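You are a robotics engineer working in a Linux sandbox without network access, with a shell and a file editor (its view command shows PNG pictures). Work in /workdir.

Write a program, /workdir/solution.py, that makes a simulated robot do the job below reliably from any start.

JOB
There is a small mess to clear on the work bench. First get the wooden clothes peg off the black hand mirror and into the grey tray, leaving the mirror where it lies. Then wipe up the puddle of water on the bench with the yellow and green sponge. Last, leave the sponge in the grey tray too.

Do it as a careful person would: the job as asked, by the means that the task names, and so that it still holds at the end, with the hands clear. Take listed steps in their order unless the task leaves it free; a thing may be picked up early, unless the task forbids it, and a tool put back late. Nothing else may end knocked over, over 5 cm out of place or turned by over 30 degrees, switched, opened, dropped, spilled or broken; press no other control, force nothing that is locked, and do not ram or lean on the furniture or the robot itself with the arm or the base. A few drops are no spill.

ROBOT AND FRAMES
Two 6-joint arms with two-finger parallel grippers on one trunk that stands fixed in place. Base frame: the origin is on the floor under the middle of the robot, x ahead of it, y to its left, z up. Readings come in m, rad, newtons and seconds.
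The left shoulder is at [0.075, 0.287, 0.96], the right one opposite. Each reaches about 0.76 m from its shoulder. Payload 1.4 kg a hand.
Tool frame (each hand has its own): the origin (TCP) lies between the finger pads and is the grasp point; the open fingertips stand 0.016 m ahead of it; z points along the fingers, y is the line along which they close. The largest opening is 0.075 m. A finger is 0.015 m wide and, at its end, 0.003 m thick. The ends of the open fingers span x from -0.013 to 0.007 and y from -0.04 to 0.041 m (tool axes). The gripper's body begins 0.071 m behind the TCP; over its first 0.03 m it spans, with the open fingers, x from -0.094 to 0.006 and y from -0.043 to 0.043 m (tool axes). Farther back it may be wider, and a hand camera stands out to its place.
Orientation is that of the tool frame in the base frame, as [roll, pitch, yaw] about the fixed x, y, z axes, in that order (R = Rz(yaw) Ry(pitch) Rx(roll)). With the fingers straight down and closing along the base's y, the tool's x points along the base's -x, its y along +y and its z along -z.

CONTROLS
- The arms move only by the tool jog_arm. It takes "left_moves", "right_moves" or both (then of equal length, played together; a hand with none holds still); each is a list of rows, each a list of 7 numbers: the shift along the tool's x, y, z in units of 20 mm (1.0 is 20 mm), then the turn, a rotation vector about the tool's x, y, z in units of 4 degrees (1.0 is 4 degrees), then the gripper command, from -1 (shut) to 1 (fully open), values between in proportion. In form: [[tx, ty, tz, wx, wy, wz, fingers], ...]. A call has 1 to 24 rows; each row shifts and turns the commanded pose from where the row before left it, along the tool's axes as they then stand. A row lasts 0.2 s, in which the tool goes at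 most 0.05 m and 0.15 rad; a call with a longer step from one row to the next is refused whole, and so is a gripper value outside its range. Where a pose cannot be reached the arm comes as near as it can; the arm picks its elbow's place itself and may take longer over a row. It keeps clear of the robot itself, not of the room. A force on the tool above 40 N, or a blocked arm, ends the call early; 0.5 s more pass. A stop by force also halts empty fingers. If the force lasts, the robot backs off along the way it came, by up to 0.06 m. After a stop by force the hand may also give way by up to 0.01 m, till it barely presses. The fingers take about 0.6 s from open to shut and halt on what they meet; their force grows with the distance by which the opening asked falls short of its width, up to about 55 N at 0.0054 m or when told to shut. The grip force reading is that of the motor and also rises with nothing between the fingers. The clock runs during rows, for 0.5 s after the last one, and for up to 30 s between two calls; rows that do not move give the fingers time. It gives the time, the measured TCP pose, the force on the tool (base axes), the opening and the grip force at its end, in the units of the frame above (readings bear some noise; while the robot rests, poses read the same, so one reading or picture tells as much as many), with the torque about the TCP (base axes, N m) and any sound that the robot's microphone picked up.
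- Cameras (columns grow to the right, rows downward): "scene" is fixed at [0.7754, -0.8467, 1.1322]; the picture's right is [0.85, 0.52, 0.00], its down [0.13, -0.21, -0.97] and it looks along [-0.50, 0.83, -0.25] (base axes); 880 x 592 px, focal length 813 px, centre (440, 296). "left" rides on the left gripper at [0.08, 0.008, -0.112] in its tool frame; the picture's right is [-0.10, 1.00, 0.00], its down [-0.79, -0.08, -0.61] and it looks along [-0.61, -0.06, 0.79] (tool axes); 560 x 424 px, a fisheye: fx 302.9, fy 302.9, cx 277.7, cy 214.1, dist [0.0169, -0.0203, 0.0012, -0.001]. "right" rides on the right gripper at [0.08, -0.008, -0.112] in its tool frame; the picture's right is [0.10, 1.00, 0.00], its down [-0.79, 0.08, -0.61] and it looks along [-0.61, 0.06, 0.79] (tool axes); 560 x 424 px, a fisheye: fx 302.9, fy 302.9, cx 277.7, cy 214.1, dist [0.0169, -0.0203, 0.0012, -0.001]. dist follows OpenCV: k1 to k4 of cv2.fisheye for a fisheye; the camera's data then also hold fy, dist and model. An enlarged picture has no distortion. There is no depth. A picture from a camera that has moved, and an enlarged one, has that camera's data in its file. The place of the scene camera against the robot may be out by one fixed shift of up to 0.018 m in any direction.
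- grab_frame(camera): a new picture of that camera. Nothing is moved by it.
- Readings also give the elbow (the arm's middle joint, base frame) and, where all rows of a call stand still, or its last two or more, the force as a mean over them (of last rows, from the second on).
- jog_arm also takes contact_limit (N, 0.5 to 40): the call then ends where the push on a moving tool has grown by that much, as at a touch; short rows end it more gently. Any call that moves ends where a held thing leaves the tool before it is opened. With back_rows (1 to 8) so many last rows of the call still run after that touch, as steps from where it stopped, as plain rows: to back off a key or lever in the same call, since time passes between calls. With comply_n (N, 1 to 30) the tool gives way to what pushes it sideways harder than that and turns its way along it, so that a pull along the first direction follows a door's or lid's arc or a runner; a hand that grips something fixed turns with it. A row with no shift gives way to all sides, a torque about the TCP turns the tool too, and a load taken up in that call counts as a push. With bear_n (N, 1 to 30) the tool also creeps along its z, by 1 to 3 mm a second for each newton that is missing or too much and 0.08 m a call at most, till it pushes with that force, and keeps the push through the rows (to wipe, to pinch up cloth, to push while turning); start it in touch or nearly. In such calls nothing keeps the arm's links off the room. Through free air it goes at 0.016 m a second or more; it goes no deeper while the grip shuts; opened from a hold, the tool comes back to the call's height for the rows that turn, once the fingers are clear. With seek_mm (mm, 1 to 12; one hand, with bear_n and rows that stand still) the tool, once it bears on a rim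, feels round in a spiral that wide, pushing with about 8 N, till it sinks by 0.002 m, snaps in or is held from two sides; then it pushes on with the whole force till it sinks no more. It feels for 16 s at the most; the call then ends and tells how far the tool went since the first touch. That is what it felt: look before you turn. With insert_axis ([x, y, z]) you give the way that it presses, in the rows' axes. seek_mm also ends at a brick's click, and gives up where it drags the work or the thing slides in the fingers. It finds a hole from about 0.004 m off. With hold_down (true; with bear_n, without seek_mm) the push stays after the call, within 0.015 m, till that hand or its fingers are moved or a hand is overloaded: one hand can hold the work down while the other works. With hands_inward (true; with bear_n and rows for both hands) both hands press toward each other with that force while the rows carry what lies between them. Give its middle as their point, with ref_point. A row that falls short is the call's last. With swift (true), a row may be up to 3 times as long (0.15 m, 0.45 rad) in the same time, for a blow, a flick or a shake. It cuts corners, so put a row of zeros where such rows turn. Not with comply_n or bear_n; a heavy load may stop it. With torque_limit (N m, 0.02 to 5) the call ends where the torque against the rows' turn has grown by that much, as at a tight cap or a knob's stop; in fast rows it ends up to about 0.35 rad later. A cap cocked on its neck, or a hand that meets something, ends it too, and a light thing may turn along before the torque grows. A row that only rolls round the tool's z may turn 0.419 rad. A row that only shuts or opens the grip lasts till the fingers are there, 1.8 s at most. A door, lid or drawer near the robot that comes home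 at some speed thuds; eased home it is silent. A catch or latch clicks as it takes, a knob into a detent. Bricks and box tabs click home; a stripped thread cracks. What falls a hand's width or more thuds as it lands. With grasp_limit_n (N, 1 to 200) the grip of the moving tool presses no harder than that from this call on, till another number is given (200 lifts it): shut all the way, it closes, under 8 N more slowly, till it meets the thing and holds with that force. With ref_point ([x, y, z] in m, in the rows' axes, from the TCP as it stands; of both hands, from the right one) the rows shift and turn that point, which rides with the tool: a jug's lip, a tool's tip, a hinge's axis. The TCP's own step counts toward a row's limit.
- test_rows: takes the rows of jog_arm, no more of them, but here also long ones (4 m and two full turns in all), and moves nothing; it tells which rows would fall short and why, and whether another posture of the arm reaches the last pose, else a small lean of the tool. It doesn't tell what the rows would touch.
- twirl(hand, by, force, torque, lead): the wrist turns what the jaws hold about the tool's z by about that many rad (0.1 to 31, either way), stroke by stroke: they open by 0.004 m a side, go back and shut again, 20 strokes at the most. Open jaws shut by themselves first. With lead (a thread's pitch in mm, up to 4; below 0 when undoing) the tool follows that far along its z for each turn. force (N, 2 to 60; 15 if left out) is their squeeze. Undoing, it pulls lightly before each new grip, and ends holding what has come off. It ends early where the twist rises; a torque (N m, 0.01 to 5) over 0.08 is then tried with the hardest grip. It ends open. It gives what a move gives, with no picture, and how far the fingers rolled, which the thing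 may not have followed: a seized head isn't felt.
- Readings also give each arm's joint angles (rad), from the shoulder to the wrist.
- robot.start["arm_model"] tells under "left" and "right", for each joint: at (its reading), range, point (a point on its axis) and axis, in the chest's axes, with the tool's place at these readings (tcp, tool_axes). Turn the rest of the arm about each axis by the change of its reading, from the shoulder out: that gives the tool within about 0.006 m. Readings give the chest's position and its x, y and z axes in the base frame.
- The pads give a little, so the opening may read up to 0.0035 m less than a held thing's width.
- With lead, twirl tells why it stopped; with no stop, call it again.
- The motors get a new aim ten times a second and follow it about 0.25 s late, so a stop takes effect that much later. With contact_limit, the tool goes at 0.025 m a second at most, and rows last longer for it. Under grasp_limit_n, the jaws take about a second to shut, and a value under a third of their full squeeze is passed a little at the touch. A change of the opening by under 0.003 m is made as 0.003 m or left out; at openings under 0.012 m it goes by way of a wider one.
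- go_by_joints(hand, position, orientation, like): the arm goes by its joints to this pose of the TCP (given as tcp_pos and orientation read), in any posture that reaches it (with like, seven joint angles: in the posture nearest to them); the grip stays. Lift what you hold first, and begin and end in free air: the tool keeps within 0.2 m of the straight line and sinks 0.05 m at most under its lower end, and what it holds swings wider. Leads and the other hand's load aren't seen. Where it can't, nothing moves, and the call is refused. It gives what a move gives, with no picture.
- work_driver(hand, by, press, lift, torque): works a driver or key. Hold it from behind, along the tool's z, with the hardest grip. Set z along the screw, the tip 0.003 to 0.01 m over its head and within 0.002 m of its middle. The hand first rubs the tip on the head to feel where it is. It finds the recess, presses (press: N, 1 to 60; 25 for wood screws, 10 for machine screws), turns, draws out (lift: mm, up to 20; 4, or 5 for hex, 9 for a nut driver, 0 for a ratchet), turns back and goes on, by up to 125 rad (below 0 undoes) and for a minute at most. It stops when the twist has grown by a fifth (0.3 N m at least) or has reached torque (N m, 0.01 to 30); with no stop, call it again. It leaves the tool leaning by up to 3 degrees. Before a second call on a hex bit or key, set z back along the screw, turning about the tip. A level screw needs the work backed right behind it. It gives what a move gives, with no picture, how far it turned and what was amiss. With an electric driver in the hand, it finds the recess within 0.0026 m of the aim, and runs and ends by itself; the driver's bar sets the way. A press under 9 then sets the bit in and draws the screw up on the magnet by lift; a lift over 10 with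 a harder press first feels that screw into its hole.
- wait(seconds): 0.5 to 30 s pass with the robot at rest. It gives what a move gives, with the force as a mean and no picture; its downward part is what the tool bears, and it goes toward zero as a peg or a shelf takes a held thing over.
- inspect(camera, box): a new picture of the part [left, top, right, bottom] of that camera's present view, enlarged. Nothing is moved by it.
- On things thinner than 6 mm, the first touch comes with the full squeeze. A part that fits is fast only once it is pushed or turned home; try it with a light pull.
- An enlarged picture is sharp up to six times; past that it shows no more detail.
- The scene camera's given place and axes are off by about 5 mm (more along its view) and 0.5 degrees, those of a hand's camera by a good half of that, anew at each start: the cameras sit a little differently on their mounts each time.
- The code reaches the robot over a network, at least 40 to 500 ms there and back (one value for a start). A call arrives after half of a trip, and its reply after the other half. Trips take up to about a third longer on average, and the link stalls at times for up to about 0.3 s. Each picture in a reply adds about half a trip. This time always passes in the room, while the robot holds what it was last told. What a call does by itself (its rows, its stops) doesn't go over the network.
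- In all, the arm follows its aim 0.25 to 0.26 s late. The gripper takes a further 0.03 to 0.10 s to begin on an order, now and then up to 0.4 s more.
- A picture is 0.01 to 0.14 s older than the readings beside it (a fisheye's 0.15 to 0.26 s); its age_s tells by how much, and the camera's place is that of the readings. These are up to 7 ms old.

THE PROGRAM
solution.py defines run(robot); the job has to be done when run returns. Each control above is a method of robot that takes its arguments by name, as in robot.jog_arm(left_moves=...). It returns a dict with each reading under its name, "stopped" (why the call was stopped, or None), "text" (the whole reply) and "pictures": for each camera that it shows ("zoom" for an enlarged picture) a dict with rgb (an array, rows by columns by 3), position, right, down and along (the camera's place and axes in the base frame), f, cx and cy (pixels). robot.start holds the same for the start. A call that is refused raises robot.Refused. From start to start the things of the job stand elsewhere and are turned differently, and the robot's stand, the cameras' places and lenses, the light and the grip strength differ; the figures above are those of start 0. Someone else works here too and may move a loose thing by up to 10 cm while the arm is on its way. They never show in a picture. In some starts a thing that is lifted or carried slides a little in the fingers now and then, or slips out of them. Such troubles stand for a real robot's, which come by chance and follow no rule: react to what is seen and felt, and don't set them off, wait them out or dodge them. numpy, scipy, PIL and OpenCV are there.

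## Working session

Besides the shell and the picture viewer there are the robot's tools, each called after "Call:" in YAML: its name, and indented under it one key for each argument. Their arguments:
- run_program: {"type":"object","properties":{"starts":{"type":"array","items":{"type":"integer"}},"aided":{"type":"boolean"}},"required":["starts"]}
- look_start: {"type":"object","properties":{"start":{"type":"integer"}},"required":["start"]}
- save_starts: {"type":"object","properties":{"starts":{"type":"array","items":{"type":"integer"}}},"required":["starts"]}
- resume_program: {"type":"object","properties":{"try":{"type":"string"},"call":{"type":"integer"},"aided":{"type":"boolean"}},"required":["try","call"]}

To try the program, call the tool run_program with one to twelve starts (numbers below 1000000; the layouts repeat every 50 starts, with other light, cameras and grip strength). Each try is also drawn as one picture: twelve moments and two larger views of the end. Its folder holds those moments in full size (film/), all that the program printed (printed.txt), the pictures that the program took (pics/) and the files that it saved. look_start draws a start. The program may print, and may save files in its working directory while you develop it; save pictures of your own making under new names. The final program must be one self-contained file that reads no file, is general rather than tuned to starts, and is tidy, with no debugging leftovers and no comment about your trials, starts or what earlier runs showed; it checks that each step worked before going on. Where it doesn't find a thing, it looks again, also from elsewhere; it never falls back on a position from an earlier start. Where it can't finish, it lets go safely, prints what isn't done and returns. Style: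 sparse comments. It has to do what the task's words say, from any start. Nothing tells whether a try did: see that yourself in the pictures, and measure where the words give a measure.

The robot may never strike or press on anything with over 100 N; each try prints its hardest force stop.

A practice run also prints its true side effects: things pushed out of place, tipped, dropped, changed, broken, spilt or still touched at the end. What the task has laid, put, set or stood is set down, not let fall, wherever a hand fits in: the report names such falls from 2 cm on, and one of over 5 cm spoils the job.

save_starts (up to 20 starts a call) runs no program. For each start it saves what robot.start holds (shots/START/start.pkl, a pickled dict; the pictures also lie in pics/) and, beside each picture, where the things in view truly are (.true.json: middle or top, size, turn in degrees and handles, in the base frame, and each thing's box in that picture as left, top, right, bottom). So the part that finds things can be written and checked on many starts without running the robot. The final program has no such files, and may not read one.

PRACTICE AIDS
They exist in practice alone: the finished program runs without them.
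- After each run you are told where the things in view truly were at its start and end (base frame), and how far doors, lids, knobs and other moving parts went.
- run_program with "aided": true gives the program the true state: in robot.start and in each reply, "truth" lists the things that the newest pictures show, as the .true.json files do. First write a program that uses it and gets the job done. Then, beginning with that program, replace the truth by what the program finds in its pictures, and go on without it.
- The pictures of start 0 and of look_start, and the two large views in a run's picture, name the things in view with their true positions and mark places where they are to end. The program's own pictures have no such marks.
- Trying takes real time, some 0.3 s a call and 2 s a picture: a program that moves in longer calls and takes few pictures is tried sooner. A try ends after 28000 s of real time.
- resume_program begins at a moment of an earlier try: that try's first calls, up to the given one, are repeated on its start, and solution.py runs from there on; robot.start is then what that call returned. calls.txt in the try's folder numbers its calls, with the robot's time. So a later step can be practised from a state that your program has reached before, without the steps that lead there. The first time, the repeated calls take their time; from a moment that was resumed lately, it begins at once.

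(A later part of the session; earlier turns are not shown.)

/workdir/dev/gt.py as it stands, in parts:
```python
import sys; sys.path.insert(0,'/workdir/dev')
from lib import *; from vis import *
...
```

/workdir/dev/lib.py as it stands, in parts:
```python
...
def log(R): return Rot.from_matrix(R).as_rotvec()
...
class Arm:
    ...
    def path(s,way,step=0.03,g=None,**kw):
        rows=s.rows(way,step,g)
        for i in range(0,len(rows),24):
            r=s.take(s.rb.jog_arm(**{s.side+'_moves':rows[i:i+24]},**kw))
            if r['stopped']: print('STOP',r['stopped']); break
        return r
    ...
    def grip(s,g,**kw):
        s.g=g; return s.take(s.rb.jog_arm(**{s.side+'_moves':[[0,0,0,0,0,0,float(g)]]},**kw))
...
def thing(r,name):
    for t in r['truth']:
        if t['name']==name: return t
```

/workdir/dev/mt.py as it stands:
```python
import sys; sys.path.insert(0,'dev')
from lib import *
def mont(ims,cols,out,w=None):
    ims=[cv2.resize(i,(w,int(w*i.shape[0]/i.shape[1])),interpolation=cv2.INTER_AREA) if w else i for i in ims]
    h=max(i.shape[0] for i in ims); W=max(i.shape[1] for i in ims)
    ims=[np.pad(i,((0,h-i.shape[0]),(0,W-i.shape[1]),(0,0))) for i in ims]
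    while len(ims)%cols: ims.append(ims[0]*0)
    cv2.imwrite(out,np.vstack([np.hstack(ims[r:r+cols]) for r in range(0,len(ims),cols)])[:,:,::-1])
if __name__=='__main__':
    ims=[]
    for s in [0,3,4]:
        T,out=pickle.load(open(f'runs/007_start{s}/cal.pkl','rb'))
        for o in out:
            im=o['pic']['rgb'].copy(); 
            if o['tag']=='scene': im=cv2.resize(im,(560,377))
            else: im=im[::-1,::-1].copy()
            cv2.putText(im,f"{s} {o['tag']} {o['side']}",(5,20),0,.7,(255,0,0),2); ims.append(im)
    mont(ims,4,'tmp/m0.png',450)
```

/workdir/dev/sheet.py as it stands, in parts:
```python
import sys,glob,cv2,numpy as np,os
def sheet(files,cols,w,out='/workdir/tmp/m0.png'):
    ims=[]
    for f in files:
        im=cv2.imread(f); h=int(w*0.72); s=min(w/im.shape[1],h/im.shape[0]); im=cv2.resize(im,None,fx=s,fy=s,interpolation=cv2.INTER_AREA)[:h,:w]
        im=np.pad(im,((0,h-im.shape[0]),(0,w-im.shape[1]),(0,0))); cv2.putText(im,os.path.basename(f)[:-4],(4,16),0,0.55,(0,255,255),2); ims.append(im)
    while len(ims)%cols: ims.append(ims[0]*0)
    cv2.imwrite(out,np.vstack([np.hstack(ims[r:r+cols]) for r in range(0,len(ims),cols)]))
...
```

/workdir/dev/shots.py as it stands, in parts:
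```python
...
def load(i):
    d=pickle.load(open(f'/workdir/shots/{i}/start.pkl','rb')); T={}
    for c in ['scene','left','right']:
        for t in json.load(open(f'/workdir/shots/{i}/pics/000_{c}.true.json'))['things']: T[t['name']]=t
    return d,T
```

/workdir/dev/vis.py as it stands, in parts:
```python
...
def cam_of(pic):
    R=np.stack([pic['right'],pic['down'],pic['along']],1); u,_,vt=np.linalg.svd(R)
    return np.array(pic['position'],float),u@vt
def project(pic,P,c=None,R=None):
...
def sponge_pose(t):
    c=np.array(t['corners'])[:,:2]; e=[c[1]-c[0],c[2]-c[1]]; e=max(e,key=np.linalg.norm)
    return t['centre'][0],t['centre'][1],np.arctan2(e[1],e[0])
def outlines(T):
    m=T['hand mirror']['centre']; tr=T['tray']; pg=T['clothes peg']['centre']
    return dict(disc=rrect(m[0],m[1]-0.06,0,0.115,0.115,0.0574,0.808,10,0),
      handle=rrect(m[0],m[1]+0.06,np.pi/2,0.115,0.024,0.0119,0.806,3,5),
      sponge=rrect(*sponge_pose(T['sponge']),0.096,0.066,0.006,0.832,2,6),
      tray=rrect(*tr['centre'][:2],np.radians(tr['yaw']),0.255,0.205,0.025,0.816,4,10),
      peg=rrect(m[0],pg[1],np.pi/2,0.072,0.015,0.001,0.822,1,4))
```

```bash
mkdir -p /workdir/src; cd /workdir; cat > src/a_geom.py <<'E'
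"""Put the peg into the tray, wipe up the puddle, leave the sponge in the tray.

The arm's readings are only roughly true, so each picture of a hand camera is
matched against the outlines of the things on the bench. That places the things
and corrects the hand's pose together. What one arm can't finish it sets down
on a free spot for a better grip.
"""
from collections import namedtuple
from itertools import product

import cv2
import numpy as np
from scipy.ndimage import map_coordinates
from scipy.spatial.transform import Rotation

BENCH = 0.80
OPEN = 0.075
UP = np.array([0.0, 0.0, 1.0])
SIGN = {"left": 1, "right": -1}
OTHER = {"left": "right", "right": "left"}
WORK_AREA = ((0.26, 0.76), (-0.46, 0.50))
rad = np.radians


class Trouble(Exception):
    """A step didn't work; the bench has to be looked at again."""


# ---------------------------------------------------------------- geometry

def vec(*parts):
    return np.stack(np.broadcast_arrays(*parts), -1)


def dot(a, b):
    return (a * b).sum(-1)


def norm(a):
    return np.sqrt(dot(a, a))


def ramp(value, zero, one):
    return np.clip((value - zero) / (one - zero), 0, 1)


def wrap(angle, period=2 * np.pi):
    return (angle + period / 2) % period - period / 2


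def grid(*axes):
    return vec(*np.meshgrid(*axes, indexing="ij")).reshape(-1, len(axes))


def turned(rotvec):
    return Rotation.from_rotvec(rotvec).as_matrix()


def turn_of(matrix):
    return Rotation.from_matrix(matrix).as_rotvec()


def flat(angle):
    return vec(np.cos(angle), np.sin(angle), 0.0)


def mix(a, b, angle):
    return np.cos(angle)[..., None] * a + np.sin(angle)[..., None] * b


def attitude(yaw, pitch, roll=0.0):
    """Tool axes: the camera looks along yaw, the fingers lean ahead and to the left."""
    yaw, pitch, roll = np.broadcast_arrays(yaw, pitch, roll)
    ahead, left = flat(yaw), flat(yaw + np.pi / 2)
    down = mix(-UP, ahead, pitch)
    return vec(-mix(ahead, UP, pitch), mix(left, -down, roll), mix(down, left, roll))


def to_world(pose, points):
    """Points (k, 2) of a thing at poses (..., 3) of x, y, yaw."""
    x, y, yaw = (pose[..., i, None] for i in range(3))
    c, s = np.cos(yaw), np.sin(yaw)
    return vec(x + c * points[:, 0] - s * points[:, 1], y + s * points[:, 0] + c * points[:, 1])


def to_local(pose, points):
    dx, dy = points[..., 0] - pose[0], points[..., 1] - pose[1]
    c, s = np.cos(pose[2]), np.sin(pose[2])
    return vec(c * dx + s * dy, c * dy - s * dx)


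def at_height(points, z):
    return vec(points[..., 0], points[..., 1], z)


class Slab:
    """A rounded rectangle with a height, in the frame of its thing."""

    def __init__(self, length, width, radius, height, shift=0.0):
        self.length, self.width, self.radius, self.height = length, width, radius, height
        self.middle = np.array([shift, 0.0])
        self.core = np.array([length, width]) / 2 - radius

    def distance(self, local):
        d = np.abs(local - self.middle) - self.core
        return norm(np.maximum(d, 0)) + np.minimum(d.max(-1), 0) - self.radius

    def outline(self, step):
        """Evenly spaced points with their outward normals."""
        quarter = np.repeat(np.arange(5), 7)[:29]
        angle = (quarter + np.tile(np.linspace(0, 1, 7), 5)[:29]) * np.pi / 2
        corner = np.sign(flat((quarter + 0.5) * np.pi / 2)[:, :2]) * self.core
        points = self.middle + corner + self.radius * flat(angle)[:, :2]
        run = np.r_[0, np.cumsum(norm(np.diff(points, axis=0)))]
        count = 2 * int(run[-1] / step / 2)
        at = (np.arange(count) + 0.5) * run[-1] / count
        return (vec(*(np.interp(at, run, c) for c in points.T)),
                flat(np.interp(at, run, angle))[:, :2])


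TRAY = Slab(0.255, 0.205, 0.025, 0.016)
TRAY_FLOOR, TRAY_WALL = 0.004, 0.014
DISC = Slab(0.115, 0.115, 0.0575, 0.012, 0.06)
HANDLE = Slab(0.125, 0.024, 0.012, 0.012, -0.055)
SPONGE = Slab(0.096, 0.066, 0.008, 0.032)
PEG = Slab(0.071, 0.014, 0.002, 0.010)
SLABS = {"tray": [TRAY], "mirror": [DISC, HANDLE], "sponge": [SPONGE], "peg": [PEG]}
BOTTLE = ((0.025, 0.0, 0.165), (0.040, 0.155, 0.210))  # radius, foot, top


# ---------------------------------------------------------------- arm model

UPPER, FORE, KINK, WRIST = 0.264, np.hypot(0.245, 0.06), np.arctan2(0.06, 0.245), 0.074
TOOL = np.array([0.044, 0.0, 0.1664])
LIMITS = np.array([[-2.58, 3.0], [-1.535, 2.059], [0.035, 3.054],
                   [-1.535, 1.535], [0.035, 3.106], [-2.059, 2.059]])
FULL_STRETCH = 0.509
Posture = namedtuple("Posture", "joints stretch shoulder elbow wrist motor")


def arm_base(side):
    return np.array([0.06, 0.3 * SIGN[side], 0.96])


def posture(side, p, R):
    sign, x, z = SIGN[side], R[..., 0], R[..., 2]
    hub = p - R @ TOOL
    offset = hub - arm_base(side)
    swing = np.arctan2(offset[..., 1], offset[..., 0])
    out = flat(swing)
    dip = np.arctan2(dot(z, out), z[..., 2]) % (2 * np.pi)
    shoulder = arm_base(side) + 0.02 * out
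    wrist = hub - WRIST * mix(UP, out, dip)
    r, h = dot(wrist - shoulder, out), (wrist - shoulder)[..., 2]
    stretch = np.hypot(r, h)
    bend = np.arccos(np.clip((stretch ** 2 - UPPER ** 2 - FORE ** 2) / (2 * UPPER * FORE), -1, 1))
    lift = np.arctan2(r, h) - np.arctan2(FORE * np.sin(bend), UPPER + FORE * np.cos(bend))
    hinge = mix(out, -UP, dip)
    tilt = np.arcsin(np.clip(dot(z, flat(swing + np.pi / 2)), -1, 1))
    roll = np.arctan2(dot(np.cross(hinge, x), z), dot(hinge, x))
    joints = vec(-sign * swing, lift, bend + KINK, dip - lift - bend - KINK,
                 np.pi / 2 + sign * tilt, -sign * roll)
    return Posture(joints, stretch, shoulder, shoulder + UPPER * mix(UP, out, lift),
                   wrist, hub - 0.06 * hinge)


def tool_pose(side, joints):
    sign = SIGN[side]
    swing, lift, bend, nod, tilt, roll = np.moveaxis(joints, -1, 0)
    out, dip = flat(-sign * swing), lift + bend + nod
    hub = (arm_base(side) + 0.02 * out + UPPER * mix(UP, out, lift)
           + FORE * mix(UP, out, lift + bend - KINK) + WRIST * mix(UP, out, dip))
    z = mix(mix(UP, out, dip), np.cross(UP, out), sign * (tilt - np.pi / 2))
    hinge = mix(out, -UP, dip)
    x = mix(hinge, np.cross(z, hinge), -sign * roll)
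    R = vec(x, np.cross(z, x), z)
    return hub + R @ TOOL, R


def hand_balls(gap):
    """Spheres (x, y, z, radius) in the tool frame; the first two are the fingertips."""
    g = gap / 2
    pairs = [(-0.002, g + 0.003, 0.010, 0.006), (-0.008, g + 0.008, -0.025, 0.017),
             (-0.015, g + 0.018, -0.062, 0.026), (-0.068, g + 0.018, -0.068, 0.026),
             (-0.015, 0.025, -0.090, 0.028), (-0.072, 0.025, -0.090, 0.028)]
    single = [(-0.044, 0, -0.125, 0.036), (-0.044, 0, -0.166, 0.038),
              (0.030, 0, -0.135, 0.016), (0.084, 0, -0.118, 0.020)]
    return np.array([(x, s * y, z, r) for x, y, z, r in pairs for s in (1, -1)] + single)


def arm_balls(p, R, arm, gap):
    """Centres (..., k, 3) and radii (k) of spheres round the hand and the arm."""
    hand = hand_balls(gap)
    links = [arm.motor, arm.wrist]
    links += [arm.wrist + t * (arm.elbow - arm.wrist) for t in (0.2, 0.4, 0.6, 0.8, 1.0)]
    links += [arm.elbow + t * (arm.shoulder - arm.elbow) for t in (0.25, 0.5)]
    centres = p[..., None, :] + hand[:, :3] @ np.swapaxes(R, -1, -2)
    return (np.concatenate([centres, np.stack(links, -2)], -2),
            np.r_[hand[:, 3], np.full(len(links), 0.04)])


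E
cat > src/b_see.py <<'E'
# ---------------------------------------------------------------- pictures

DARK, LIGHT, SLATE, GREEN, YELLOW, TAN = range(6)
FINGERTIPS = np.array([[0.0046, -0.039, 0.0145], [0.0046, 0.039, 0.0145]])


class View:
    """A picture of a hand camera, with a map for each colour that matters."""

    def __init__(self, picture, hand):
        self.side, self.p, self.R = hand.side, hand.p, hand.R
        self.rgb = np.asarray(picture["rgb"], np.float32)
        self.f, self.centre = picture["f"], np.array([picture["cx"], picture["cy"]])
        self.lens = picture.get("dist") if picture.get("model") == "fisheye" else None
        u, _, vt = np.linalg.svd(vec(picture["right"], picture["down"], picture["along"]))
        self.axes = hand.R.T @ u @ vt
        self.mount = hand.R.T @ (np.array(picture["position"]) - hand.p) + hand.mount_error
        self.hidden = np.zeros(self.rgb.shape[:2], np.uint8)
        self.camera = self.camera_for(np.zeros(6))

    def camera_for(self, fix):
        R = turned(fix[3:]) @ self.R
        return self.p + fix[:3] + R @ self.mount, R @ self.axes

    def pixels(self, points, camera=None):
        place, axes = camera or self.camera
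        x = (points - place) @ axes
        off = np.hypot(x[..., 0], x[..., 1]) + 1e-12
        angle = np.minimum(np.arctan2(off, x[..., 2]), 1.45)
        if self.lens is None:
            radius = np.tan(angle)
        else:
            radius = angle * np.polyval(np.r_[self.lens[::-1], 1], angle * angle)
        return self.centre + x[..., :2] * (self.f * radius / off)[..., None]

    def sample(self, image, points):
        """The image's values at points in the room; NaN where they can't be seen."""
        u, v = np.moveaxis(self.pixels(points).astype(int), -1, 0)
        h, w = self.hidden.shape
        u, v = np.clip(u, 0, w - 1), np.clip(v, 0, h - 1)
        return np.where(self.hidden[v, u], np.nan, image[v, u])

    def cover(self, mask, points, margin=0, camera=None):
        hull = cv2.convexHull(np.round(self.pixels(points, camera) - 0.5).astype(np.int32))
        cv2.fillConvexPoly(mask, hull, 1)
        if margin:
            cv2.polylines(mask, [hull], True, 1, 2 * margin)

    def hide_balls(self, centres, radii):
        place, axes = self.camera
        for centre, radius in zip(centres, radii):
            ray = centre - place
            if ray @ axes[:, 2] > 0.2 * norm(ray):
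                across = np.linalg.svd(ray[None])[2][1:]
                self.cover(self.hidden, centre + radius * mix(*across, np.arange(12) * np.pi / 6))

    def hide_gripper(self, gap):
        camera, g = (self.mount, self.axes), gap / 2
        for s in (1, -1):
            corners = [(0.005, g, 0.016), (0.005, g + 0.004, 0.016), (-0.013, g, 0.016),
                       (0.006, g, -0.07), (0.006, g + 0.05, -0.062), (-0.09, g, -0.065)]
            self.cover(self.hidden, np.array(corners) * (1, s, 1), 5, camera)
        self.cover(self.hidden, grid([-0.094, 0.01], [-0.07, 0, 0.07], [-0.1, -0.062]), 5, camera)
        h, w = self.hidden.shape
        cv2.rectangle(self.hidden, (0, 0), (w - 1, h - 1), 1, 4)
        if self.lens is not None:
            rows, columns = np.indices((h, w))
            self.hidden[np.hypot(columns - self.centre[0], rows - self.centre[1]) > 1.03 * self.f] = 1

    def bench_colour(self):
        points = at_height(grid(np.arange(0.4, 0.7, 0.005), np.arange(-0.35, 0.3, 0.005)), BENCH)
        colours = vec(*(self.sample(self.rgb[..., i], points) for i in range(3)))
        light = colours.mean(1)
        low, high = np.nanpercentile(light, [50, 90])
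        return colours[(light >= low) & (light <= high)].mean(0)

    def tints(self, blur):
        """Brightness, red against green and blue against red, all relative to the bench."""
        rgb = cv2.GaussianBlur(self.rgb, (0, 0), blur) / self.white
        red, green, blue = np.moveaxis(np.log(rgb + 0.04), -1, 0)
        return rgb.mean(-1), red - green, blue - red

    def develop(self, white):
        self.white = np.float32(white)
        light, warm, cool = self.tints(1.0)
        dark = -np.log(light + 0.04) / 0.7
        slate = ramp(cool, 0.02, 0.07) * ramp(light, 0.85, 0.65) * ramp(warm, -0.2, -0.1)
        lit = ramp(light, 0.06, 0.12)
        green = ramp(warm, -0.08, -0.2) * ramp(warm, -0.95, -0.75) * ramp(cool + warm, 0.05, -0.05)
        woody = ramp(warm + 0.26 * cool, -0.03, 0.02)
        brown = ramp(warm, 0.4, 0.3) * ramp(warm, 0.0, 0.05) * lit
        self.maps = np.array([dark, -dark, (slate + dark) / 2, green,
                              brown * ramp(cool, -0.25, -0.5) * (1 - woody),
                              brown * ramp(cool, -0.15, -0.28) * woody])
        r, g, b = np.moveaxis(cv2.GaussianBlur(self.rgb, (0, 0), 0.7) / self.white, -1, 0)
        self.linear = np.array([-g, g, -g, g - r, r - b, r - b])


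def mount_error(views):
    """How far the camera sits off its stated place, from where it shows the open fingertips."""
    view = views[-1]
    grey = np.max([v.rgb.mean(2) for v in views], 0)
    expected = view.pixels(FINGERTIPS, (view.mount, view.axes))
    found = []
    for u, v in expected.astype(int) - 18:
        patch = cv2.resize(grey[v:v + 44, u:u + 36], None, fx=4, fy=4, interpolation=cv2.INTER_CUBIC)
        finger, behind = np.percentile(patch[-24:], 10), np.percentile(patch[:100], 30)
        _, labels = cv2.connectedComponents(np.uint8(patch < finger + 0.4 * (behind - finger)))
        rows, columns = np.nonzero(labels == 1 + np.bincount(labels[-1], minlength=2)[1:].argmax())
        if behind < 1.5 * finger or not len(rows) or not 0 < rows.min() < 140:
            return None
        tip = columns[rows == rows.min() + 12]
        if np.ptp(tip) > 56:
            return None
        found.append((u + (tip.mean() + 0.5) / 4, v + rows.min() / 4))
    slopes = vec(*((view.pixels(FINGERTIPS, (view.mount + 1e-3 * d, view.axes)) - expected).ravel()
                   for d in np.eye(3)))
    miss = (np.array(found) - expected).ravel()
    return 1e-3 * np.linalg.solve(slopes.T @ slopes + 0.1 * np.eye(3), slopes.T @ miss)


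# ---------------------------------------------------------------- finding things

# An edge lies at height `far` where it faces away from the camera, else at `near`.
Edges = namedtuple("Edges", "points normals far near colour")
Model = namedtuple("Model", "edges band period slack step")


def edges_of(*rings):
    parts = [(p[keep], n[keep], *(np.full(keep.sum(), v) for v in (far, near, colour)))
             for (p, n), far, near, colour, (start, end) in rings
             for keep in [(p[:, 0] > start) & (p[:, 0] < end)]]
    return Edges(*(np.concatenate(column) for column in zip(*parts)))


WHOLE = (-1, 1)
FRONT = vec(0.0, np.linspace(-0.45, 0.2, 27)), np.tile([-1.0, 0.0], (27, 1))
MODELS = {
    "front": Model(edges_of((FRONT, -0.002, -0.002, LIGHT, WHOLE)), 0.010, 2 * np.pi, 0.004, 0.006),
    "tray": Model(edges_of((TRAY.outline(0.016), 0.016, 0.012, SLATE, WHOLE)),
                  0.013, np.pi, 0.002, 0.010),
    "mirror": Model(edges_of((DISC.outline(0.009), 0.010, 0.004, DARK, (0.012, 1)),
                             (HANDLE.outline(0.009), 0.008, 0.004, DARK, (-1, -0.045))),
                    0.007, 2 * np.pi, 0.001, 0.007),
    "sponge": Model(edges_of((SPONGE.outline(0.008), 0.032, 0.024, GREEN, WHOLE),
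                             (SPONGE.outline(0.008), np.nan, 0.001, YELLOW, WHOLE)),
                    0.008, np.pi, 0.0007, 0.007),
    "peg": Model(edges_of((PEG.outline(0.005), 0.010, 0.0, TAN, WHOLE)), 0.005, np.pi, 0.001, 0.004),
}
LOOSE = ("sponge", "peg")
SLOTS = {"left": slice(0, 6), "right": slice(6, 12),
         **{name: slice(12 + 3 * i, 15 + 3 * i) for i, name in enumerate(MODELS)}}


class World:
    """Poses of the things and errors of both hands' readings, with their joint uncertainty."""

    def __init__(self):
        self.state = np.zeros(12 + 3 * len(MODELS))
        self.cov = np.diag(np.r_[([0.01] * 3 + [0.06] * 3) * 2, [0.1] * 3 * len(MODELS)] ** 2)
        self.known = set()
        self.bottle_spot = None

    def __getitem__(self, name):
        return self.state[SLOTS[name]].copy()

    @property
    def bottle(self):
        return to_world(self["tray"], self.bottle_spot[None])[0]

    def true(self, side, p, R):
        return p + self[side][:3], turned(self[side][3:]) @ R

    def reading(self, side, p, R):
        return p - self[side][:3], turned(-self[side][3:]) @ R

    def loosen(self, name, shift, turn):
        index = np.arange(len(self.state))[SLOTS[name]]
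        self.cov[index, index] += np.repeat([shift, turn], (3, 3) if name in SIGN else (2, 1)) ** 2

    def set(self, name, pose):
        self.state[SLOTS[name]] = pose
        self.cov[SLOTS[name]] = 0
        self.cov[:, SLOTS[name]] = 0
        self.loosen(name, 0.05, 0.3)
        self.known.add(name)

    def distance(self, name, points):
        local = to_local(self[name], points)
        return np.min([slab.distance(local) for slab in SLABS[name]], 0)

    def floor(self, name, poses):
        """The height of what the thing rests on."""
        z = np.full(poses.shape[:-1], BENCH)
        if name in LOOSE and "tray" in self.known:
            z = np.where(self.distance("tray", poses) < -TRAY_WALL, BENCH + TRAY_FLOOR, z)
        if name == "peg" and "mirror" in self.known:
            z = np.where(self.distance("mirror", poses) < 0.004, BENCH + DISC.height, z)
        return z

    def corners(self, name, pose=None, floor=None):
        """Points round each solid part of a thing."""
        pose = self[name] if pose is None else pose
        floor = self.floor(name, pose) if floor is None else floor
        rings = [(to_world(pose, slab.outline(0.012)[0]), slab.height) for slab in SLABS[name]]
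        return [np.vstack([at_height(ring, floor), at_height(ring, floor + h)]) for ring, h in rings]

    def bottle_balls(self):
        heights = np.arange(0.02, 0.2, 0.017)
        return vec(*self.bottle, BENCH + heights), np.where(heights > 0.16, 0.042, 0.028)

    def edge_points(self, view, name, poses):
        """Outline points in the room and their normals; NaN heights where no edge shows."""
        edges = MODELS[name].edges
        points = to_world(poses, edges.points)
        normals = to_world(poses * (0, 0, 1), edges.normals)
        facing = dot(view.camera[0][:2] - points, normals)
        z = np.where(facing > 0, edges.near, edges.far)
        z[(edges.colour == YELLOW) & (facing < 0.03)] = np.nan
        if name == "peg" and "mirror" in self.known:
            mirrored = DISC.distance(to_local(self["mirror"], points)) < 0
            z[mirrored & (facing > 0.02)] = np.nan
        return at_height(points, z + self.floor(name, poses)[..., None]), at_height(normals, 0.0)

    def match(self, view, name, poses):
        """The best of these poses, how well its outline shows, and how much of it is in view."""
        model = MODELS[name]
        points, normals = self.edge_points(view, name, poses)
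        real = np.isfinite(points[..., 2])
        points = np.nan_to_num(points)
        score, count = np.zeros(len(poses)), np.zeros(len(poses))
        weakest = np.ones(len(poses))
        for colour in np.unique(model.edges.colour):
            k = model.edges.colour == colour
            step = model.band * normals[:, k]
            contrast = (view.sample(view.maps[colour], points[:, k] - step)
                        - view.sample(view.maps[colour], points[:, k] + step))
            usable = real[:, k] & np.isfinite(contrast)
            hits = np.where(usable, np.clip(contrast / 0.7, -0.3, 1), 0).sum(1)
            weakest = np.minimum(weakest, (hits + 2) / (usable.sum(1) + 2))
            score, count = score + hits, count + usable.sum(1)
        share = count / real.sum(1).clip(1)
        quality = np.minimum(score / (count + 3), 1.6 * weakest)
        best = np.argmax(quality * (0.6 + 0.4 * share))
        return poses[best], quality[best], share[best]

    def match_near(self, view, name, pose, reach):
        step = MODELS[name].step
        shifts = np.arange(-reach, reach + 1e-6, step / 1.5)
        along = [0.0] if name == "front" else shifts
        return self.match(view, name, pose + grid(shifts, along, rad([-8, -4, 0, 4, 8])))

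    def match_anywhere(self, view, name):
        model = MODELS[name]
        if name == "front":
            return self.match(view, name, grid(np.arange(0.2, 0.5, 0.005), [0], rad(np.arange(-12, 13, 2))))
        spots = grid(*(np.arange(*span, model.step) for span in WORK_AREA))
        top, colour = model.edges.far[0], model.edges.colour[0]
        z = self.floor(name, spots) + top
        offsets = [(0, 0), (0, 3), (3, 0), (0, -3), (-3, 0)] if name in ("tray", "mirror") else [(0, 0)]
        shade = [view.sample(view.maps[colour], at_height(spots + model.band * np.array(o), z))
                 for o in offsets]
        spots = spots[(np.array(shade) > 0.5).sum(0) >= (4 if name == "tray" else 1)]
        poses = [vec(*spots.T, yaw) for yaw in np.arange(0, model.period, rad(10)) if len(spots)]
        tries = sorted((self.match(view, name, p) for p in poses), key=lambda t: -t[1] * (0.6 + 0.4 * t[2]))
        return self.match_near(view, name, tries[0][0], model.step) if tries else (None, 0, 0)

    def seek(self, view, name):
        """The thing's rough pose in this view, or None; a thing found elsewhere is moved there."""
        pose, quality, share = None, 0, 0
        if name in self.known:
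            if self.match(view, name, self[name][None])[2] < 0.1 and name not in LOOSE:
                return None
            reach = np.clip(3 * np.sqrt(self.cov.diagonal()[SLOTS[view.side]][:2].max()), 0.02, 0.04)
            pose, quality, share = self.match_near(view, name, self[name], reach)
        if quality < 0.7 and not (name == "front" and name in self.known):
            other, better, seen = self.match_anywhere(view, name)
            needed = max(quality + 0.15, 0.65) if name in self.known else 0.5
            if better > needed and seen > 0.55:
                if name not in self.known or norm((other - self[name])[:2]) > 0.03 or name in LOOSE:
                    other[2] = self[name][2] + wrap(other[2] - self[name][2], MODELS[name].period)
                    self.set(name, other)
                return other
        return pose if quality > 0.45 and share > 0.15 else None

    def edge_marks(self, view, name, pose, reach):
        """Where the outline's points show in the picture, searched across the outline."""
        edges = MODELS[name].edges
        points, normals = self.edge_points(view, name, pose)
        index = np.flatnonzero(np.isfinite(points[:, 2]))
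        index = index[np.isfinite(view.sample(view.hidden, points[index]))]
        points, normals = points[index], normals[index]
        at = view.pixels(points)
        along = view.pixels(points + 1e-3 * np.cross(UP, normals)) - at
        across = vec(-along[:, 1], along[:, 0]) / norm(along)[:, None].clip(1e-9)
        across *= np.sign(dot(view.pixels(points + 1e-3 * normals) - at, across))[:, None]
        pixel = norm(points - view.camera[0]) / view.f
        steps = np.arange(-30, 30.1, 0.5)
        u, v = np.moveaxis(at[:, None] + steps[:, None] * across[:, None] - 0.5, -1, 0)
        where = [np.broadcast_to(edges.colour[index, None], u.shape), v, u]
        soft, sharp = (map_coordinates(m, where, order=1, mode="nearest") for m in (view.maps, view.linear))
        soft[map_coordinates(view.hidden, [v, u], order=0, cval=1) > 0] = np.nan
        drop = np.nan_to_num(soft[:, :-10] + soft[:, 2:-8] - soft[:, 8:-2] - soft[:, 10:]) / 2
        off = steps[5:-5] / np.clip(reach / pixel, 2.5, 24)[:, None]
        pick = np.where(np.abs(off) <= 1, drop * (1 - 0.4 * off ** 2), 0).argmax(1)
        rows = np.arange(len(index))[:, None]
        window = pick[:, None] + np.arange(11)
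        slope = np.maximum(-np.diff(sharp[rows, window]), 0) ** 3 + 1e-12
        shift = dot(slope, steps[window[:, 1:]] - 0.25) / slope.sum(1)
        good = drop[rows[:, 0], pick] > 0.28
        return (name, index[good], points[good, 2], (at + shift[:, None] * across)[good],
                across[good], pixel[good])

    def adjust(self, view, marks, state, reach):
        """Weigh the marks against what was known before."""
        def misses(x):
            points = np.vstack([at_height(to_world(x[SLOTS[name]], MODELS[name].edges.points[index]), z)
                                for name, index, z, *_ in marks])
            return dot(view.pixels(points, view.camera_for(x[SLOTS[view.side]])) - at, across) * pixel

        at, across, pixel = (np.concatenate([m[i] for m in marks]) for i in (3, 4, 5))
        sigma = pixel + np.concatenate([np.full(len(m[1]), MODELS[m[0]].slack) for m in marks])
        prior = np.linalg.inv(self.cov)
        for scale in (2 * reach, reach / 2, reach / 4):
            miss = misses(state)
            slopes = vec(*((misses(state + 1e-5 * d) - miss) / 1e-5 for d in np.eye(len(state))))
            weight = 1 / (sigma ** 2 * (1 + (miss / np.maximum(scale, 0.6 * sigma)) ** 2))
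            total = prior + slopes.T * weight @ slopes
            state = state - np.linalg.solve(total, prior @ (state - self.state) + slopes.T @ (weight * miss))
        fits = np.split(np.abs(misses(state)) < sigma, np.cumsum([len(m[1]) for m in marks]))
        return state, total, {m[0]: fit.sum() for m, fit in zip(marks, fits)}

    def observe(self, view, held):
        """Take in a picture; gives the names of the things that it shows."""
        for name in self.known - {"front"}:
            self.loosen(name, *((0.006, 0.08) if name in LOOSE else (0.0005, 0.004)))
        rough = {name: self.seek(view, name) for name in MODELS if name not in held}
        rough = {name: pose for name, pose in rough.items() if pose is not None}
        if not rough:
            return set()
        state = self.state.copy()
        for reach in (0.014, 0.012, 0.008, 0.005, 0.003):
            marks = [self.edge_marks(view, name, pose, reach) for name, pose in rough.items()]
            state, total, fits = self.adjust(view, marks, state, reach)
            view.camera = view.camera_for(state[SLOTS[view.side]])
            rough = {name: state[SLOTS[name]] for name in rough}
        self.state, self.cov = state, np.linalg.inv(total)
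        return {name for name, count in fits.items() if count >= 10}


E
cat > dev/off.py <<'E'
import sys,time,types; sys.path.insert(0,'/workdir/dev')
from mt import mont; import pickle,numpy as np,cv2,glob
from vis import sponge_pose
np.set_printoptions(precision=3,suppress=True,linewidth=200)
def build(parts=None):
    src=''.join(open(f).read() for f in sorted(glob.glob('/workdir/src/*.py')))
    open('/workdir/dev/core.py','w').write(src)
build()
from core import *
def tposes(T):
    m=T['hand mirror']['centre']; tr=T['tray']
    return dict(mirror=np.array([m[0],m[1],rad(T['hand mirror']['yaw'])]),tray=np.array([*tr['centre'][:2],rad(tr['yaw'])]),sponge=np.array(sponge_pose(T['sponge'])),peg=np.array([m[0],m[1],-np.pi/2]),front=np.array([m[0]-.12,0,0]))
def overlay(w,view,seen=None):
    im=view.rgb.copy(); im[view.hidden>0]=im[view.hidden>0]*.6+(0,0,70); im=im.astype(np.uint8)
    for name in w.known:
        P,_=w.edge_points(view,name,w[name]); P=P[np.isfinite(P[:,2])]
        for u in view.pixels(P): cv2.circle(im,(int(u[0]),int(u[1])),1,(255,0,255) if seen is None or name in seen else (0,255,255),-1)
    if w.bottle_spot is not None:
        u=view.pixels(vec(*w.bottle,np.array([.805,.9,1.0]))).astype(np.int32); cv2.polylines(im,[u],False,(255,0,0),1)
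    return im[::-1,::-1].copy()
def gauge(w,tp):
    names=['mirror','tray','sponge']; A=np.array([w[n][:2] for n in names]); B=np.array([tp[n][:2] for n in names]); a,b=A-A.mean(0),B-B.mean(0)
    th=np.arctan2((a[:,0]*b[:,1]-a[:,1]*b[:,0]).sum(),(a*b).sum()); Q=np.array([[np.cos(th),-np.sin(th)],[np.sin(th),np.cos(th)]])
    return (lambda p: np.r_[Q@(p[:2]-A.mean(0))+B.mean(0),p[2:]+th])
def replay(s,tags=None):
    T,out=pickle.load(open(f'/workdir/runs/007_start{s}/cal.pkl','rb')); w=World(); white={}; lastq={}; mount={}
    out=[o for o in out if o['tag']!='scene' and (tags is None or o['tag'] in tags)]
    mk=lambda o,m: View(o['pic'],types.SimpleNamespace(side=o['side'],p=o['p'],R=o['R'],mount_error=m))
    for side in SIGN:
        mount[side]=mount_error([mk(o,np.zeros(3)) for o in out if o['side']==side and o['tag'] in('L1','L2','R1','P1')])
        if mount[side] is None: print('no mount',s,side); mount[side]=np.zeros(3)
    for o in out:
        side=o['side']; v=mk(o,mount[side]); d=min(norm(o['q']-lastq.get(side,o['q'])),1.5); lastq[side]=o['q']
        w.loosen(side,0.0005+0.005*d,0.003+0.025*d); v.camera=v.camera_for(w[side]); v.hide_gripper(o['gap'])
        if side not in white: white[side]=v.bench_colour()
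        v.develop(white[side]); t=time.time(); seen=w.observe(v,()); yield T,o,w,v,seen,time.time()-t
if __name__=='__main__':
    ims=[]
    for s in [0,3,4,6,7,14,16,21,25,26,27,28]:
        line=''
        for T,o,w,v,seen,t in replay(s):
            tp=tposes(T); line+=f"{o['tag']}:{''.join(n[0] for n in MODELS if n in seen)} {t:.1f}s "
            if o['tag'] in('L1','R1','P2','S2'):
                g=gauge(w,tp); e=[np.r_[norm((g(w[n])-tp[n])[:2])*1000,np.degrees(wrap((g(w[n])-tp[n])[2],np.pi))] for n in ['tray','mirror','sponge','peg']]
                line+='('+' '.join('%.0f/%.0f'%tuple(x) for x in e)+') '
            if str(s) in sys.argv[1:] and o['tag']!='S1': ims.append(overlay(w,v,seen))
        print(s,line)
    if ims: mont(ims,3,'/workdir/tmp/m0.png')
E
python3 dev/off.py 0 16
```

```text
0 L1:ftmsp 2.5s (2/0 1/0 3/-0 1/2) L2:ftmsp 2.3s R1:ftmsp 0.1s (1/-1 2/-0 3/0 1/1) P1:ftmsp 0.1s P2:mp 0.1s (2/-1 3/-0 5/-1 3/-1) S1:msp 0.1s S2:msp 0.1s (2/-0 2/0 3/1 2/1) 
3 L1:ftmsp 1.9s (3/1 2/0 4/-0 2/1) L2:ftmsp 0.2s R1:ftmsp 0.3s (5/1 3/-0 5/1 2/1) P1:tmp 0.1s P2:mp 0.1s (5/1 3/-0 4/1 4/-0) S1:msp 0.1s S2:s 0.1s (4/1 3/0 3/-0 2/1) 
4 L1:tmsp 1.9s (2/0 2/0 3/0 2/1) L2:ftmsp 0.2s R1:fmsp 0.3s (2/-0 5/-1 6/-1 5/0) P1:fmsp 0.1s P2:mp 0.1s (0/-0 2/-1 1/-2 2/-1) S1:ftsp 0.3s S2:fms 0.3s (2/1 2/-0 4/1 1/0) 
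no mount 6 left
6 L1:ftmsp 1.9s (3/1 3/0 4/0 3/2) L2:ftmsp 2.3s R1:fmsp 0.3s (1/0 6/-0 6/-1 6/0) P1:fmsp 0.1s P2:msp 0.1s (1/1 3/-0 3/0 3/-1) S1:fmsp 1.2s S2:fmsp 0.1s (3/2 8/1 5/0 3/-0) 
7 L1:tmsp 2.1s (2/-0 2/-0 3/0 1/2) L2:ftms 2.3s R1:tmsp 0.3s (2/-0 3/-1 3/-0 3/1) P1:tmsp 0.1s P2:msp 0.1s (4/-0 2/-1 4/-1 3/-1) S1:msp 0.1s S2:msp 0.1s (3/-0 3/-1 3/-1 4/-1) 
14 L1:ftmsp 2.0s (82/-24 137/-55 118/-24 165/-23) L2:ftmsp 2.5s R1:ftmsp 0.1s (1/-0 2/-0 3/-0 25/2) P1:fmsp 0.1s P2:msp 0.1s (1/-0 3/-0 3/1 3/-1) S1:ms 0.1s S2:ms 0.1s (1/-0 1/0 1/1 1/-1) 
16 L1:tmsp 2.0s (3/0 2/0 5/-0 2/2) L2:ftmp 2.1s R1:tmsp 0.1s (2/-0 4/-0 5/-0 3/2) P1:msp 0.1s P2:msp 0.1s (3/-0 1/-0 4/0 1/-1) S1:msp 0.1s S2:s 0.1s (2/0 2/0 3/-1 2/1) 
21 L1:tmsp 2.2s (3/0 2/0 5/1 1/2) L2:ftmsp 2.2s R1:tmsp 0.1s (2/-0 3/-0 4/-1 3/1) P1:ftmsp 0.1s P2:msp 0.1s (4/-0 2/-0 4/0 3/-1) S1:ftmsp 0.1s S2:tmsp 0.1s (4/-0 2/-0 2/-1 3/-1) 
25 L1:ftmsp 2.3s (3/0 2/0 4/0 1/2) L2:ftmsp 0.2s R1:ftmsp 0.1s (2/1 2/0 3/1 1/1) P1:msp 0.1s P2:msp 0.1s (1/1 2/0 1/1 2/0) S1:msp 0.1s S2:msp 0.1s (2/1 1/0 1/-0 3/-1) 
26 L1:tmsp 2.3s (3/1 2/0 5/-0 2/3) L2:ftmsp 0.2s R1:tmsp 0.1s (1/0 2/-0 3/-1 2/0) P1:msp 0.1s P2:msp 0.1s (1/-0 2/-0 3/0 2/-1) S1:msp 0.1s S2:msp 0.1s (3/0 2/-0 4/-0 5/0) 
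27 L1:ftmsp 2.2s (2/1 1/0 2/-0 1/0) L2:ftmsp 2.8s R1:ftmsp 0.3s (1/1 2/0 4/-0 2/1) P1:fmp 0.1s P2:mp 0.1s (1/1 2/0 3/-0 2/-0) S1:tmsp 0.2s S2:tms 0.1s (2/1 1/1 2/0 4/2) 
28 L1:tmsp 1.9s (2/1 2/1 3/1 2/2) L2:ftmsp 0.2s R1:msp 0.3s (1/0 5/-0 6/1 4/1) P1:mp 0.1s P2:mp 0.1s (1/0 4/-0 4/0 4/-1) S1:ts 0.1s S2:ts 0.1s (2/0 3/-0 4/-0 3/-1) 
```

View /workdir/tmp/m0.png

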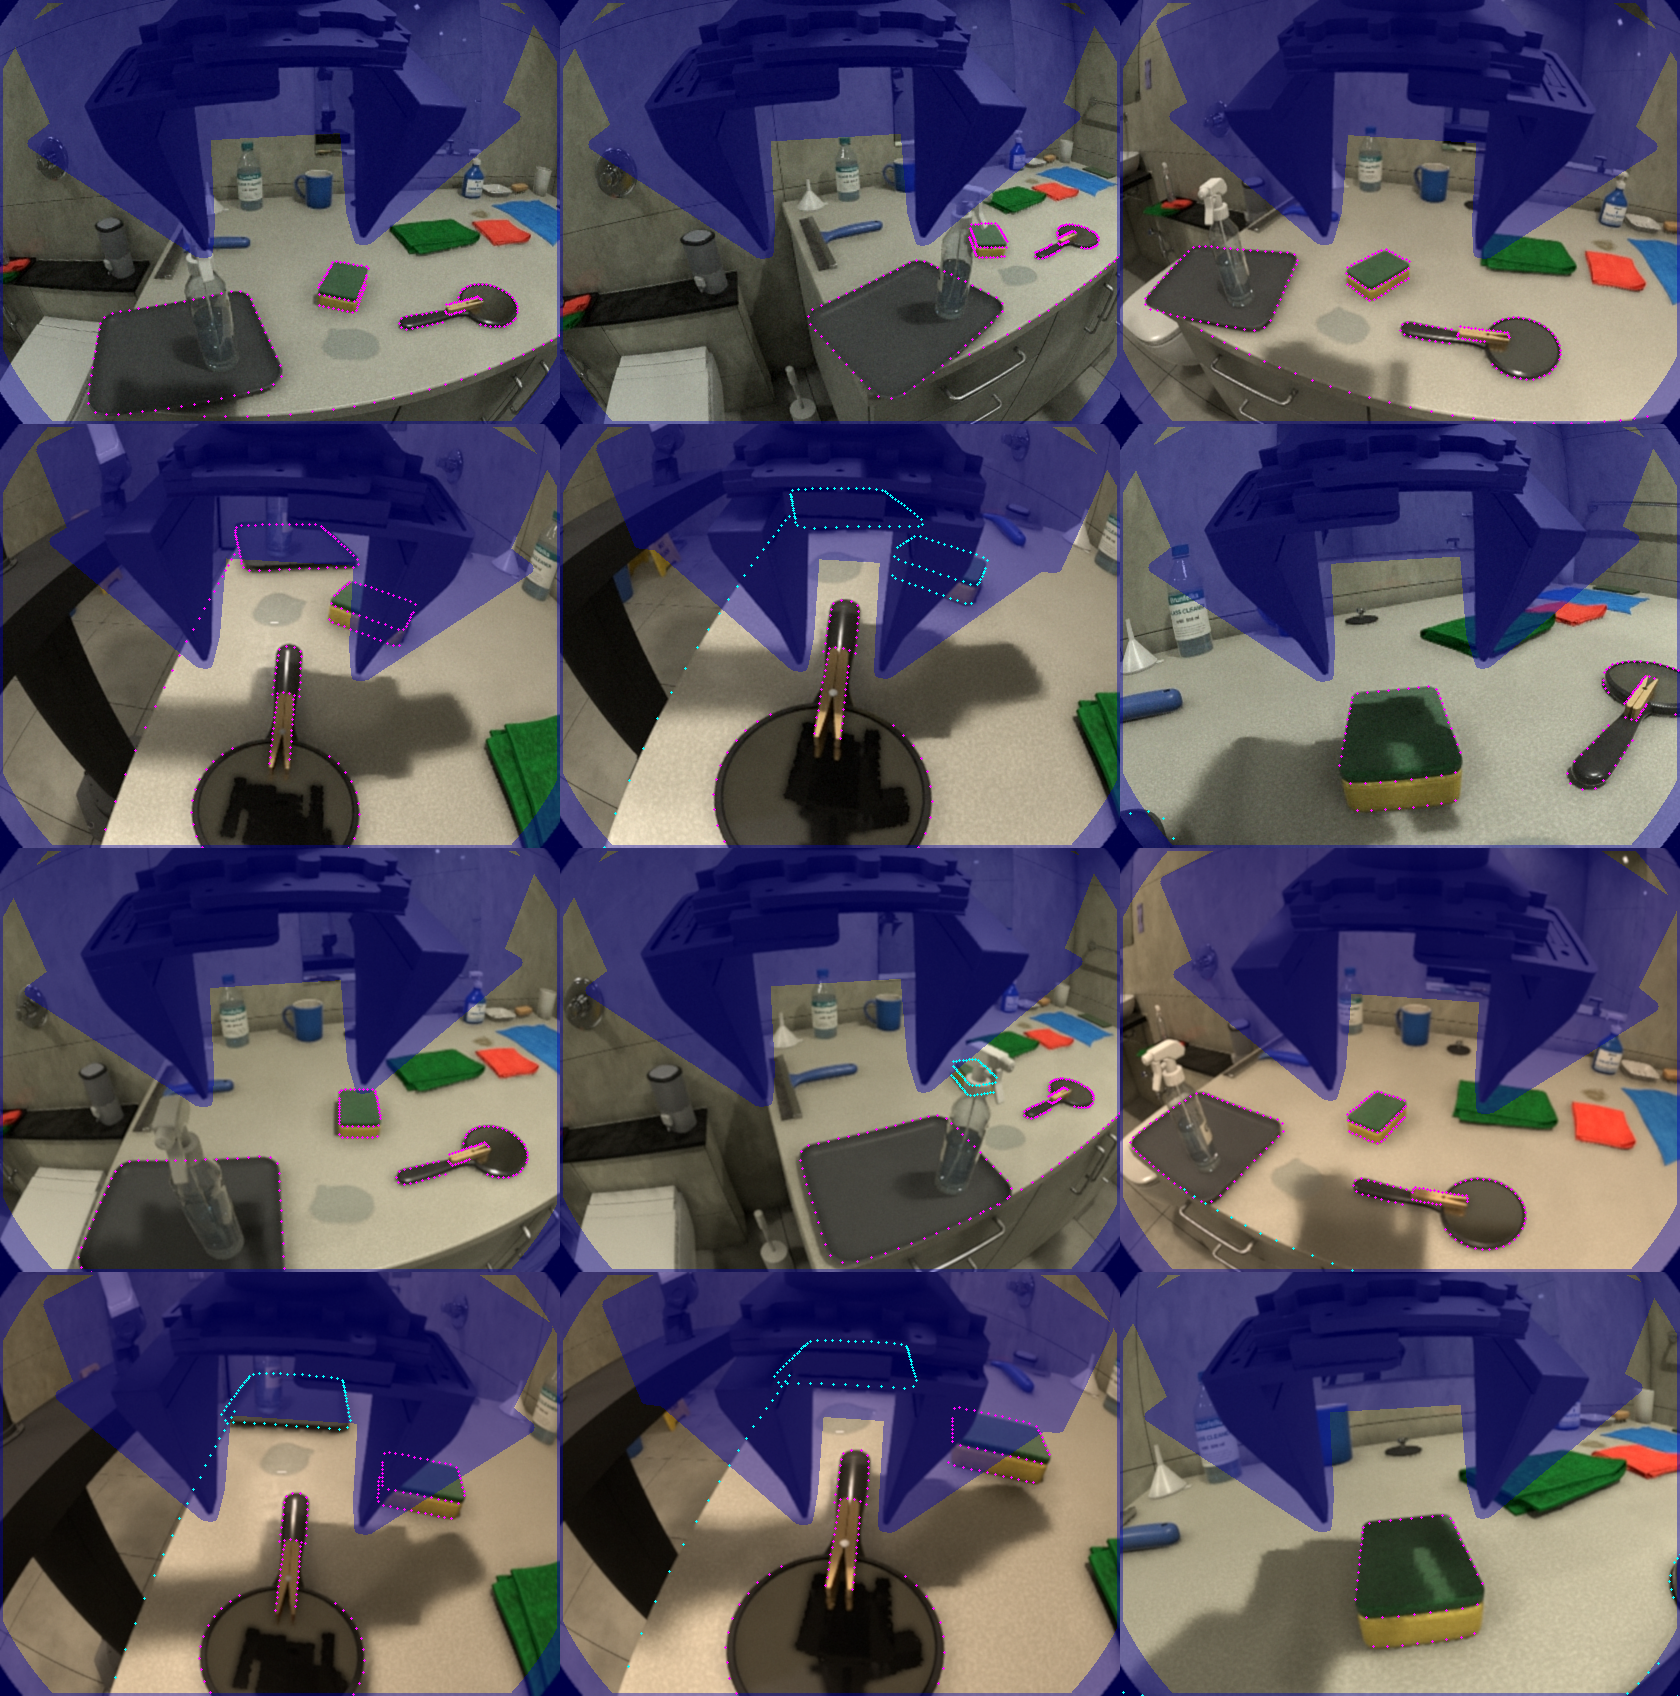

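```bash
cd /workdir; sed -i 's/(0.006, g, -0.07), (0.006, g + 0.05, -0.062), (-0.09, g, -0.065)\]/(0.004, g, -0.071), (0.004, g + 0.038, -0.068), (-0.09, g, -0.071)]/; s/grid(\[-0.094, 0.01\], \[-0.07, 0, 0.07\], \[-0.1, -0.062\])/grid([-0.094, 0.006], [-0.06, 0, 0.06], [-0.12, -0.071])/' src/b_see.py
cat > tmp/t.py <<'E'
import sys; sys.path.insert(0,'dev')
from off import *
from scipy.optimize import least_squares
from scipy.sparse import lil_matrix
D=[];ims=[]
for s in [0,3,4,6,7,14,16,21,25,26,27,28]:
    for T,o,w,v,seen,t in replay(s):
        if s==14 and o['tag']=='L1': ims.append(overlay(w,v,seen)); continue
        if (s,o['tag']) in [(7,'S2'),(28,'R1'),(4,'S2'),(6,'S2'),(21,'P2')]: ims.append(overlay(w,v,seen))
        marks=[w.edge_marks(v,n,w[n],0.003) for n in w.known if w.match(v,n,w[n][None])[1]>.35]
        tp=tposes(T)
        for n in ['tray','sponge','peg']: tp[n][2]=w[n][2]+wrap(tp[n][2]-w[n][2],np.pi)
        R=[]
        for name,idx,z,at,ac,px in marks:
            e=MODELS[name].edges; near=~np.isclose(z-w.floor(name,w[name]),e.far[idx]); ring=np.where(name=='mirror',e.points[idx,0]<0,e.colour[idx]==YELLOW)
            R.append((name,e.points[idx],e.normals[idx],z,near,ring,at,ac,px,tp[name]))
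        v.rgb=v.maps=v.linear=v.hidden=None
        D.append((s,v,w[o['side']],R))
mont(ims,3,'tmp/m0.png')
keys=[(n,r) for n in MODELS for r in (0,1) if r==0 or n in('mirror','sponge')]; K={k:i for i,k in enumerate(keys)}; G=4*len(keys)
def res(v,R,fix,g):
    out=[]
    for name,P,N,z,near,ring,at,ac,px,pose in R:
        k=np.array([K[name,int(r)] for r in ring],int)*4
        if not len(k): continue
        W=at_height(to_world(pose,P+N*np.c_[g[k],g[k+1]]),z+np.where(near,g[k+3],g[k+2]))
        out.append(dot(v.pixels(W,v.camera_for(fix))-at,ac)*px/(px+MODELS[name].slack))
    return np.concatenate(out)
g=np.zeros(G); F=[d[2].copy() for d in D]
for it in range(8):
    A=np.eye(G)/.003**2; b=A@g; rs=[]
    for i in [K['sponge',0]*4+2,K['peg',0]*4+2,K['sponge',1]*4+3]: A[i,i]+=1e9; b[i]+=1e9*g[i]
    for j,(s,v,_,R) in enumerate(D):
        F[j]=least_squares(lambda f:np.r_[res(v,R,f,g),f*20],F[j],loss='cauchy',f_scale=.6 if it else 3).x
        r=res(v,R,F[j],g); Jc=np.array([(res(v,R,F[j]+1e-5*d,g)-r)/1e-5 for d in np.eye(6)]).T; Jg=np.array([(res(v,R,F[j],g+1e-5*d)-r)/1e-5 for d in np.eye(G)]).T
        wt=1/(1+(r/.6)**2); H=Jc.T*wt@Jc+np.eye(6)*400; B=Jc.T*wt@Jg
        A+=Jg.T*wt@Jg-B.T@np.linalg.solve(H,B); b+=Jg.T@(wt*r); rs.append(r)
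    g-=np.linalg.solve(A,b); print(it,np.median(abs(np.concatenate(rs))))
for k,i in K.items(): print(k,'dx dy zfar znear',np.round(g[4*i:4*i+4]*1000,1))
E
python3 tmp/t.py
```

```text
no mount 6 left
0 0.31518520081435
1 0.15092164261504998
2 0.14546847833338494
3 0.1445926537247232
4 0.14455460026659617
5 0.1443170767603872
6 0.14430860153096134
7 0.14428010600491126
('front', 0) dx dy zfar znear [ 0.5  0.  -1.1  0. ]
('tray', 0) dx dy zfar znear [-1.8 -1.6 -0.4 -6.3]
('mirror', 0) dx dy zfar znear [-0.1 -0.3  0.1 -2.3]
('mirror', 1) dx dy zfar znear [ 0.7  0.3 -0.5 -1.7]
('sponge', 0) dx dy zfar znear [-1.6 -1.3 -0.   2.2]
('sponge', 1) dx dy zfar znear [-2.3 -2.3  0.   0. ]
('peg', 0) dx dy zfar znear [-0.1  0.1 -0.   0.9]
```

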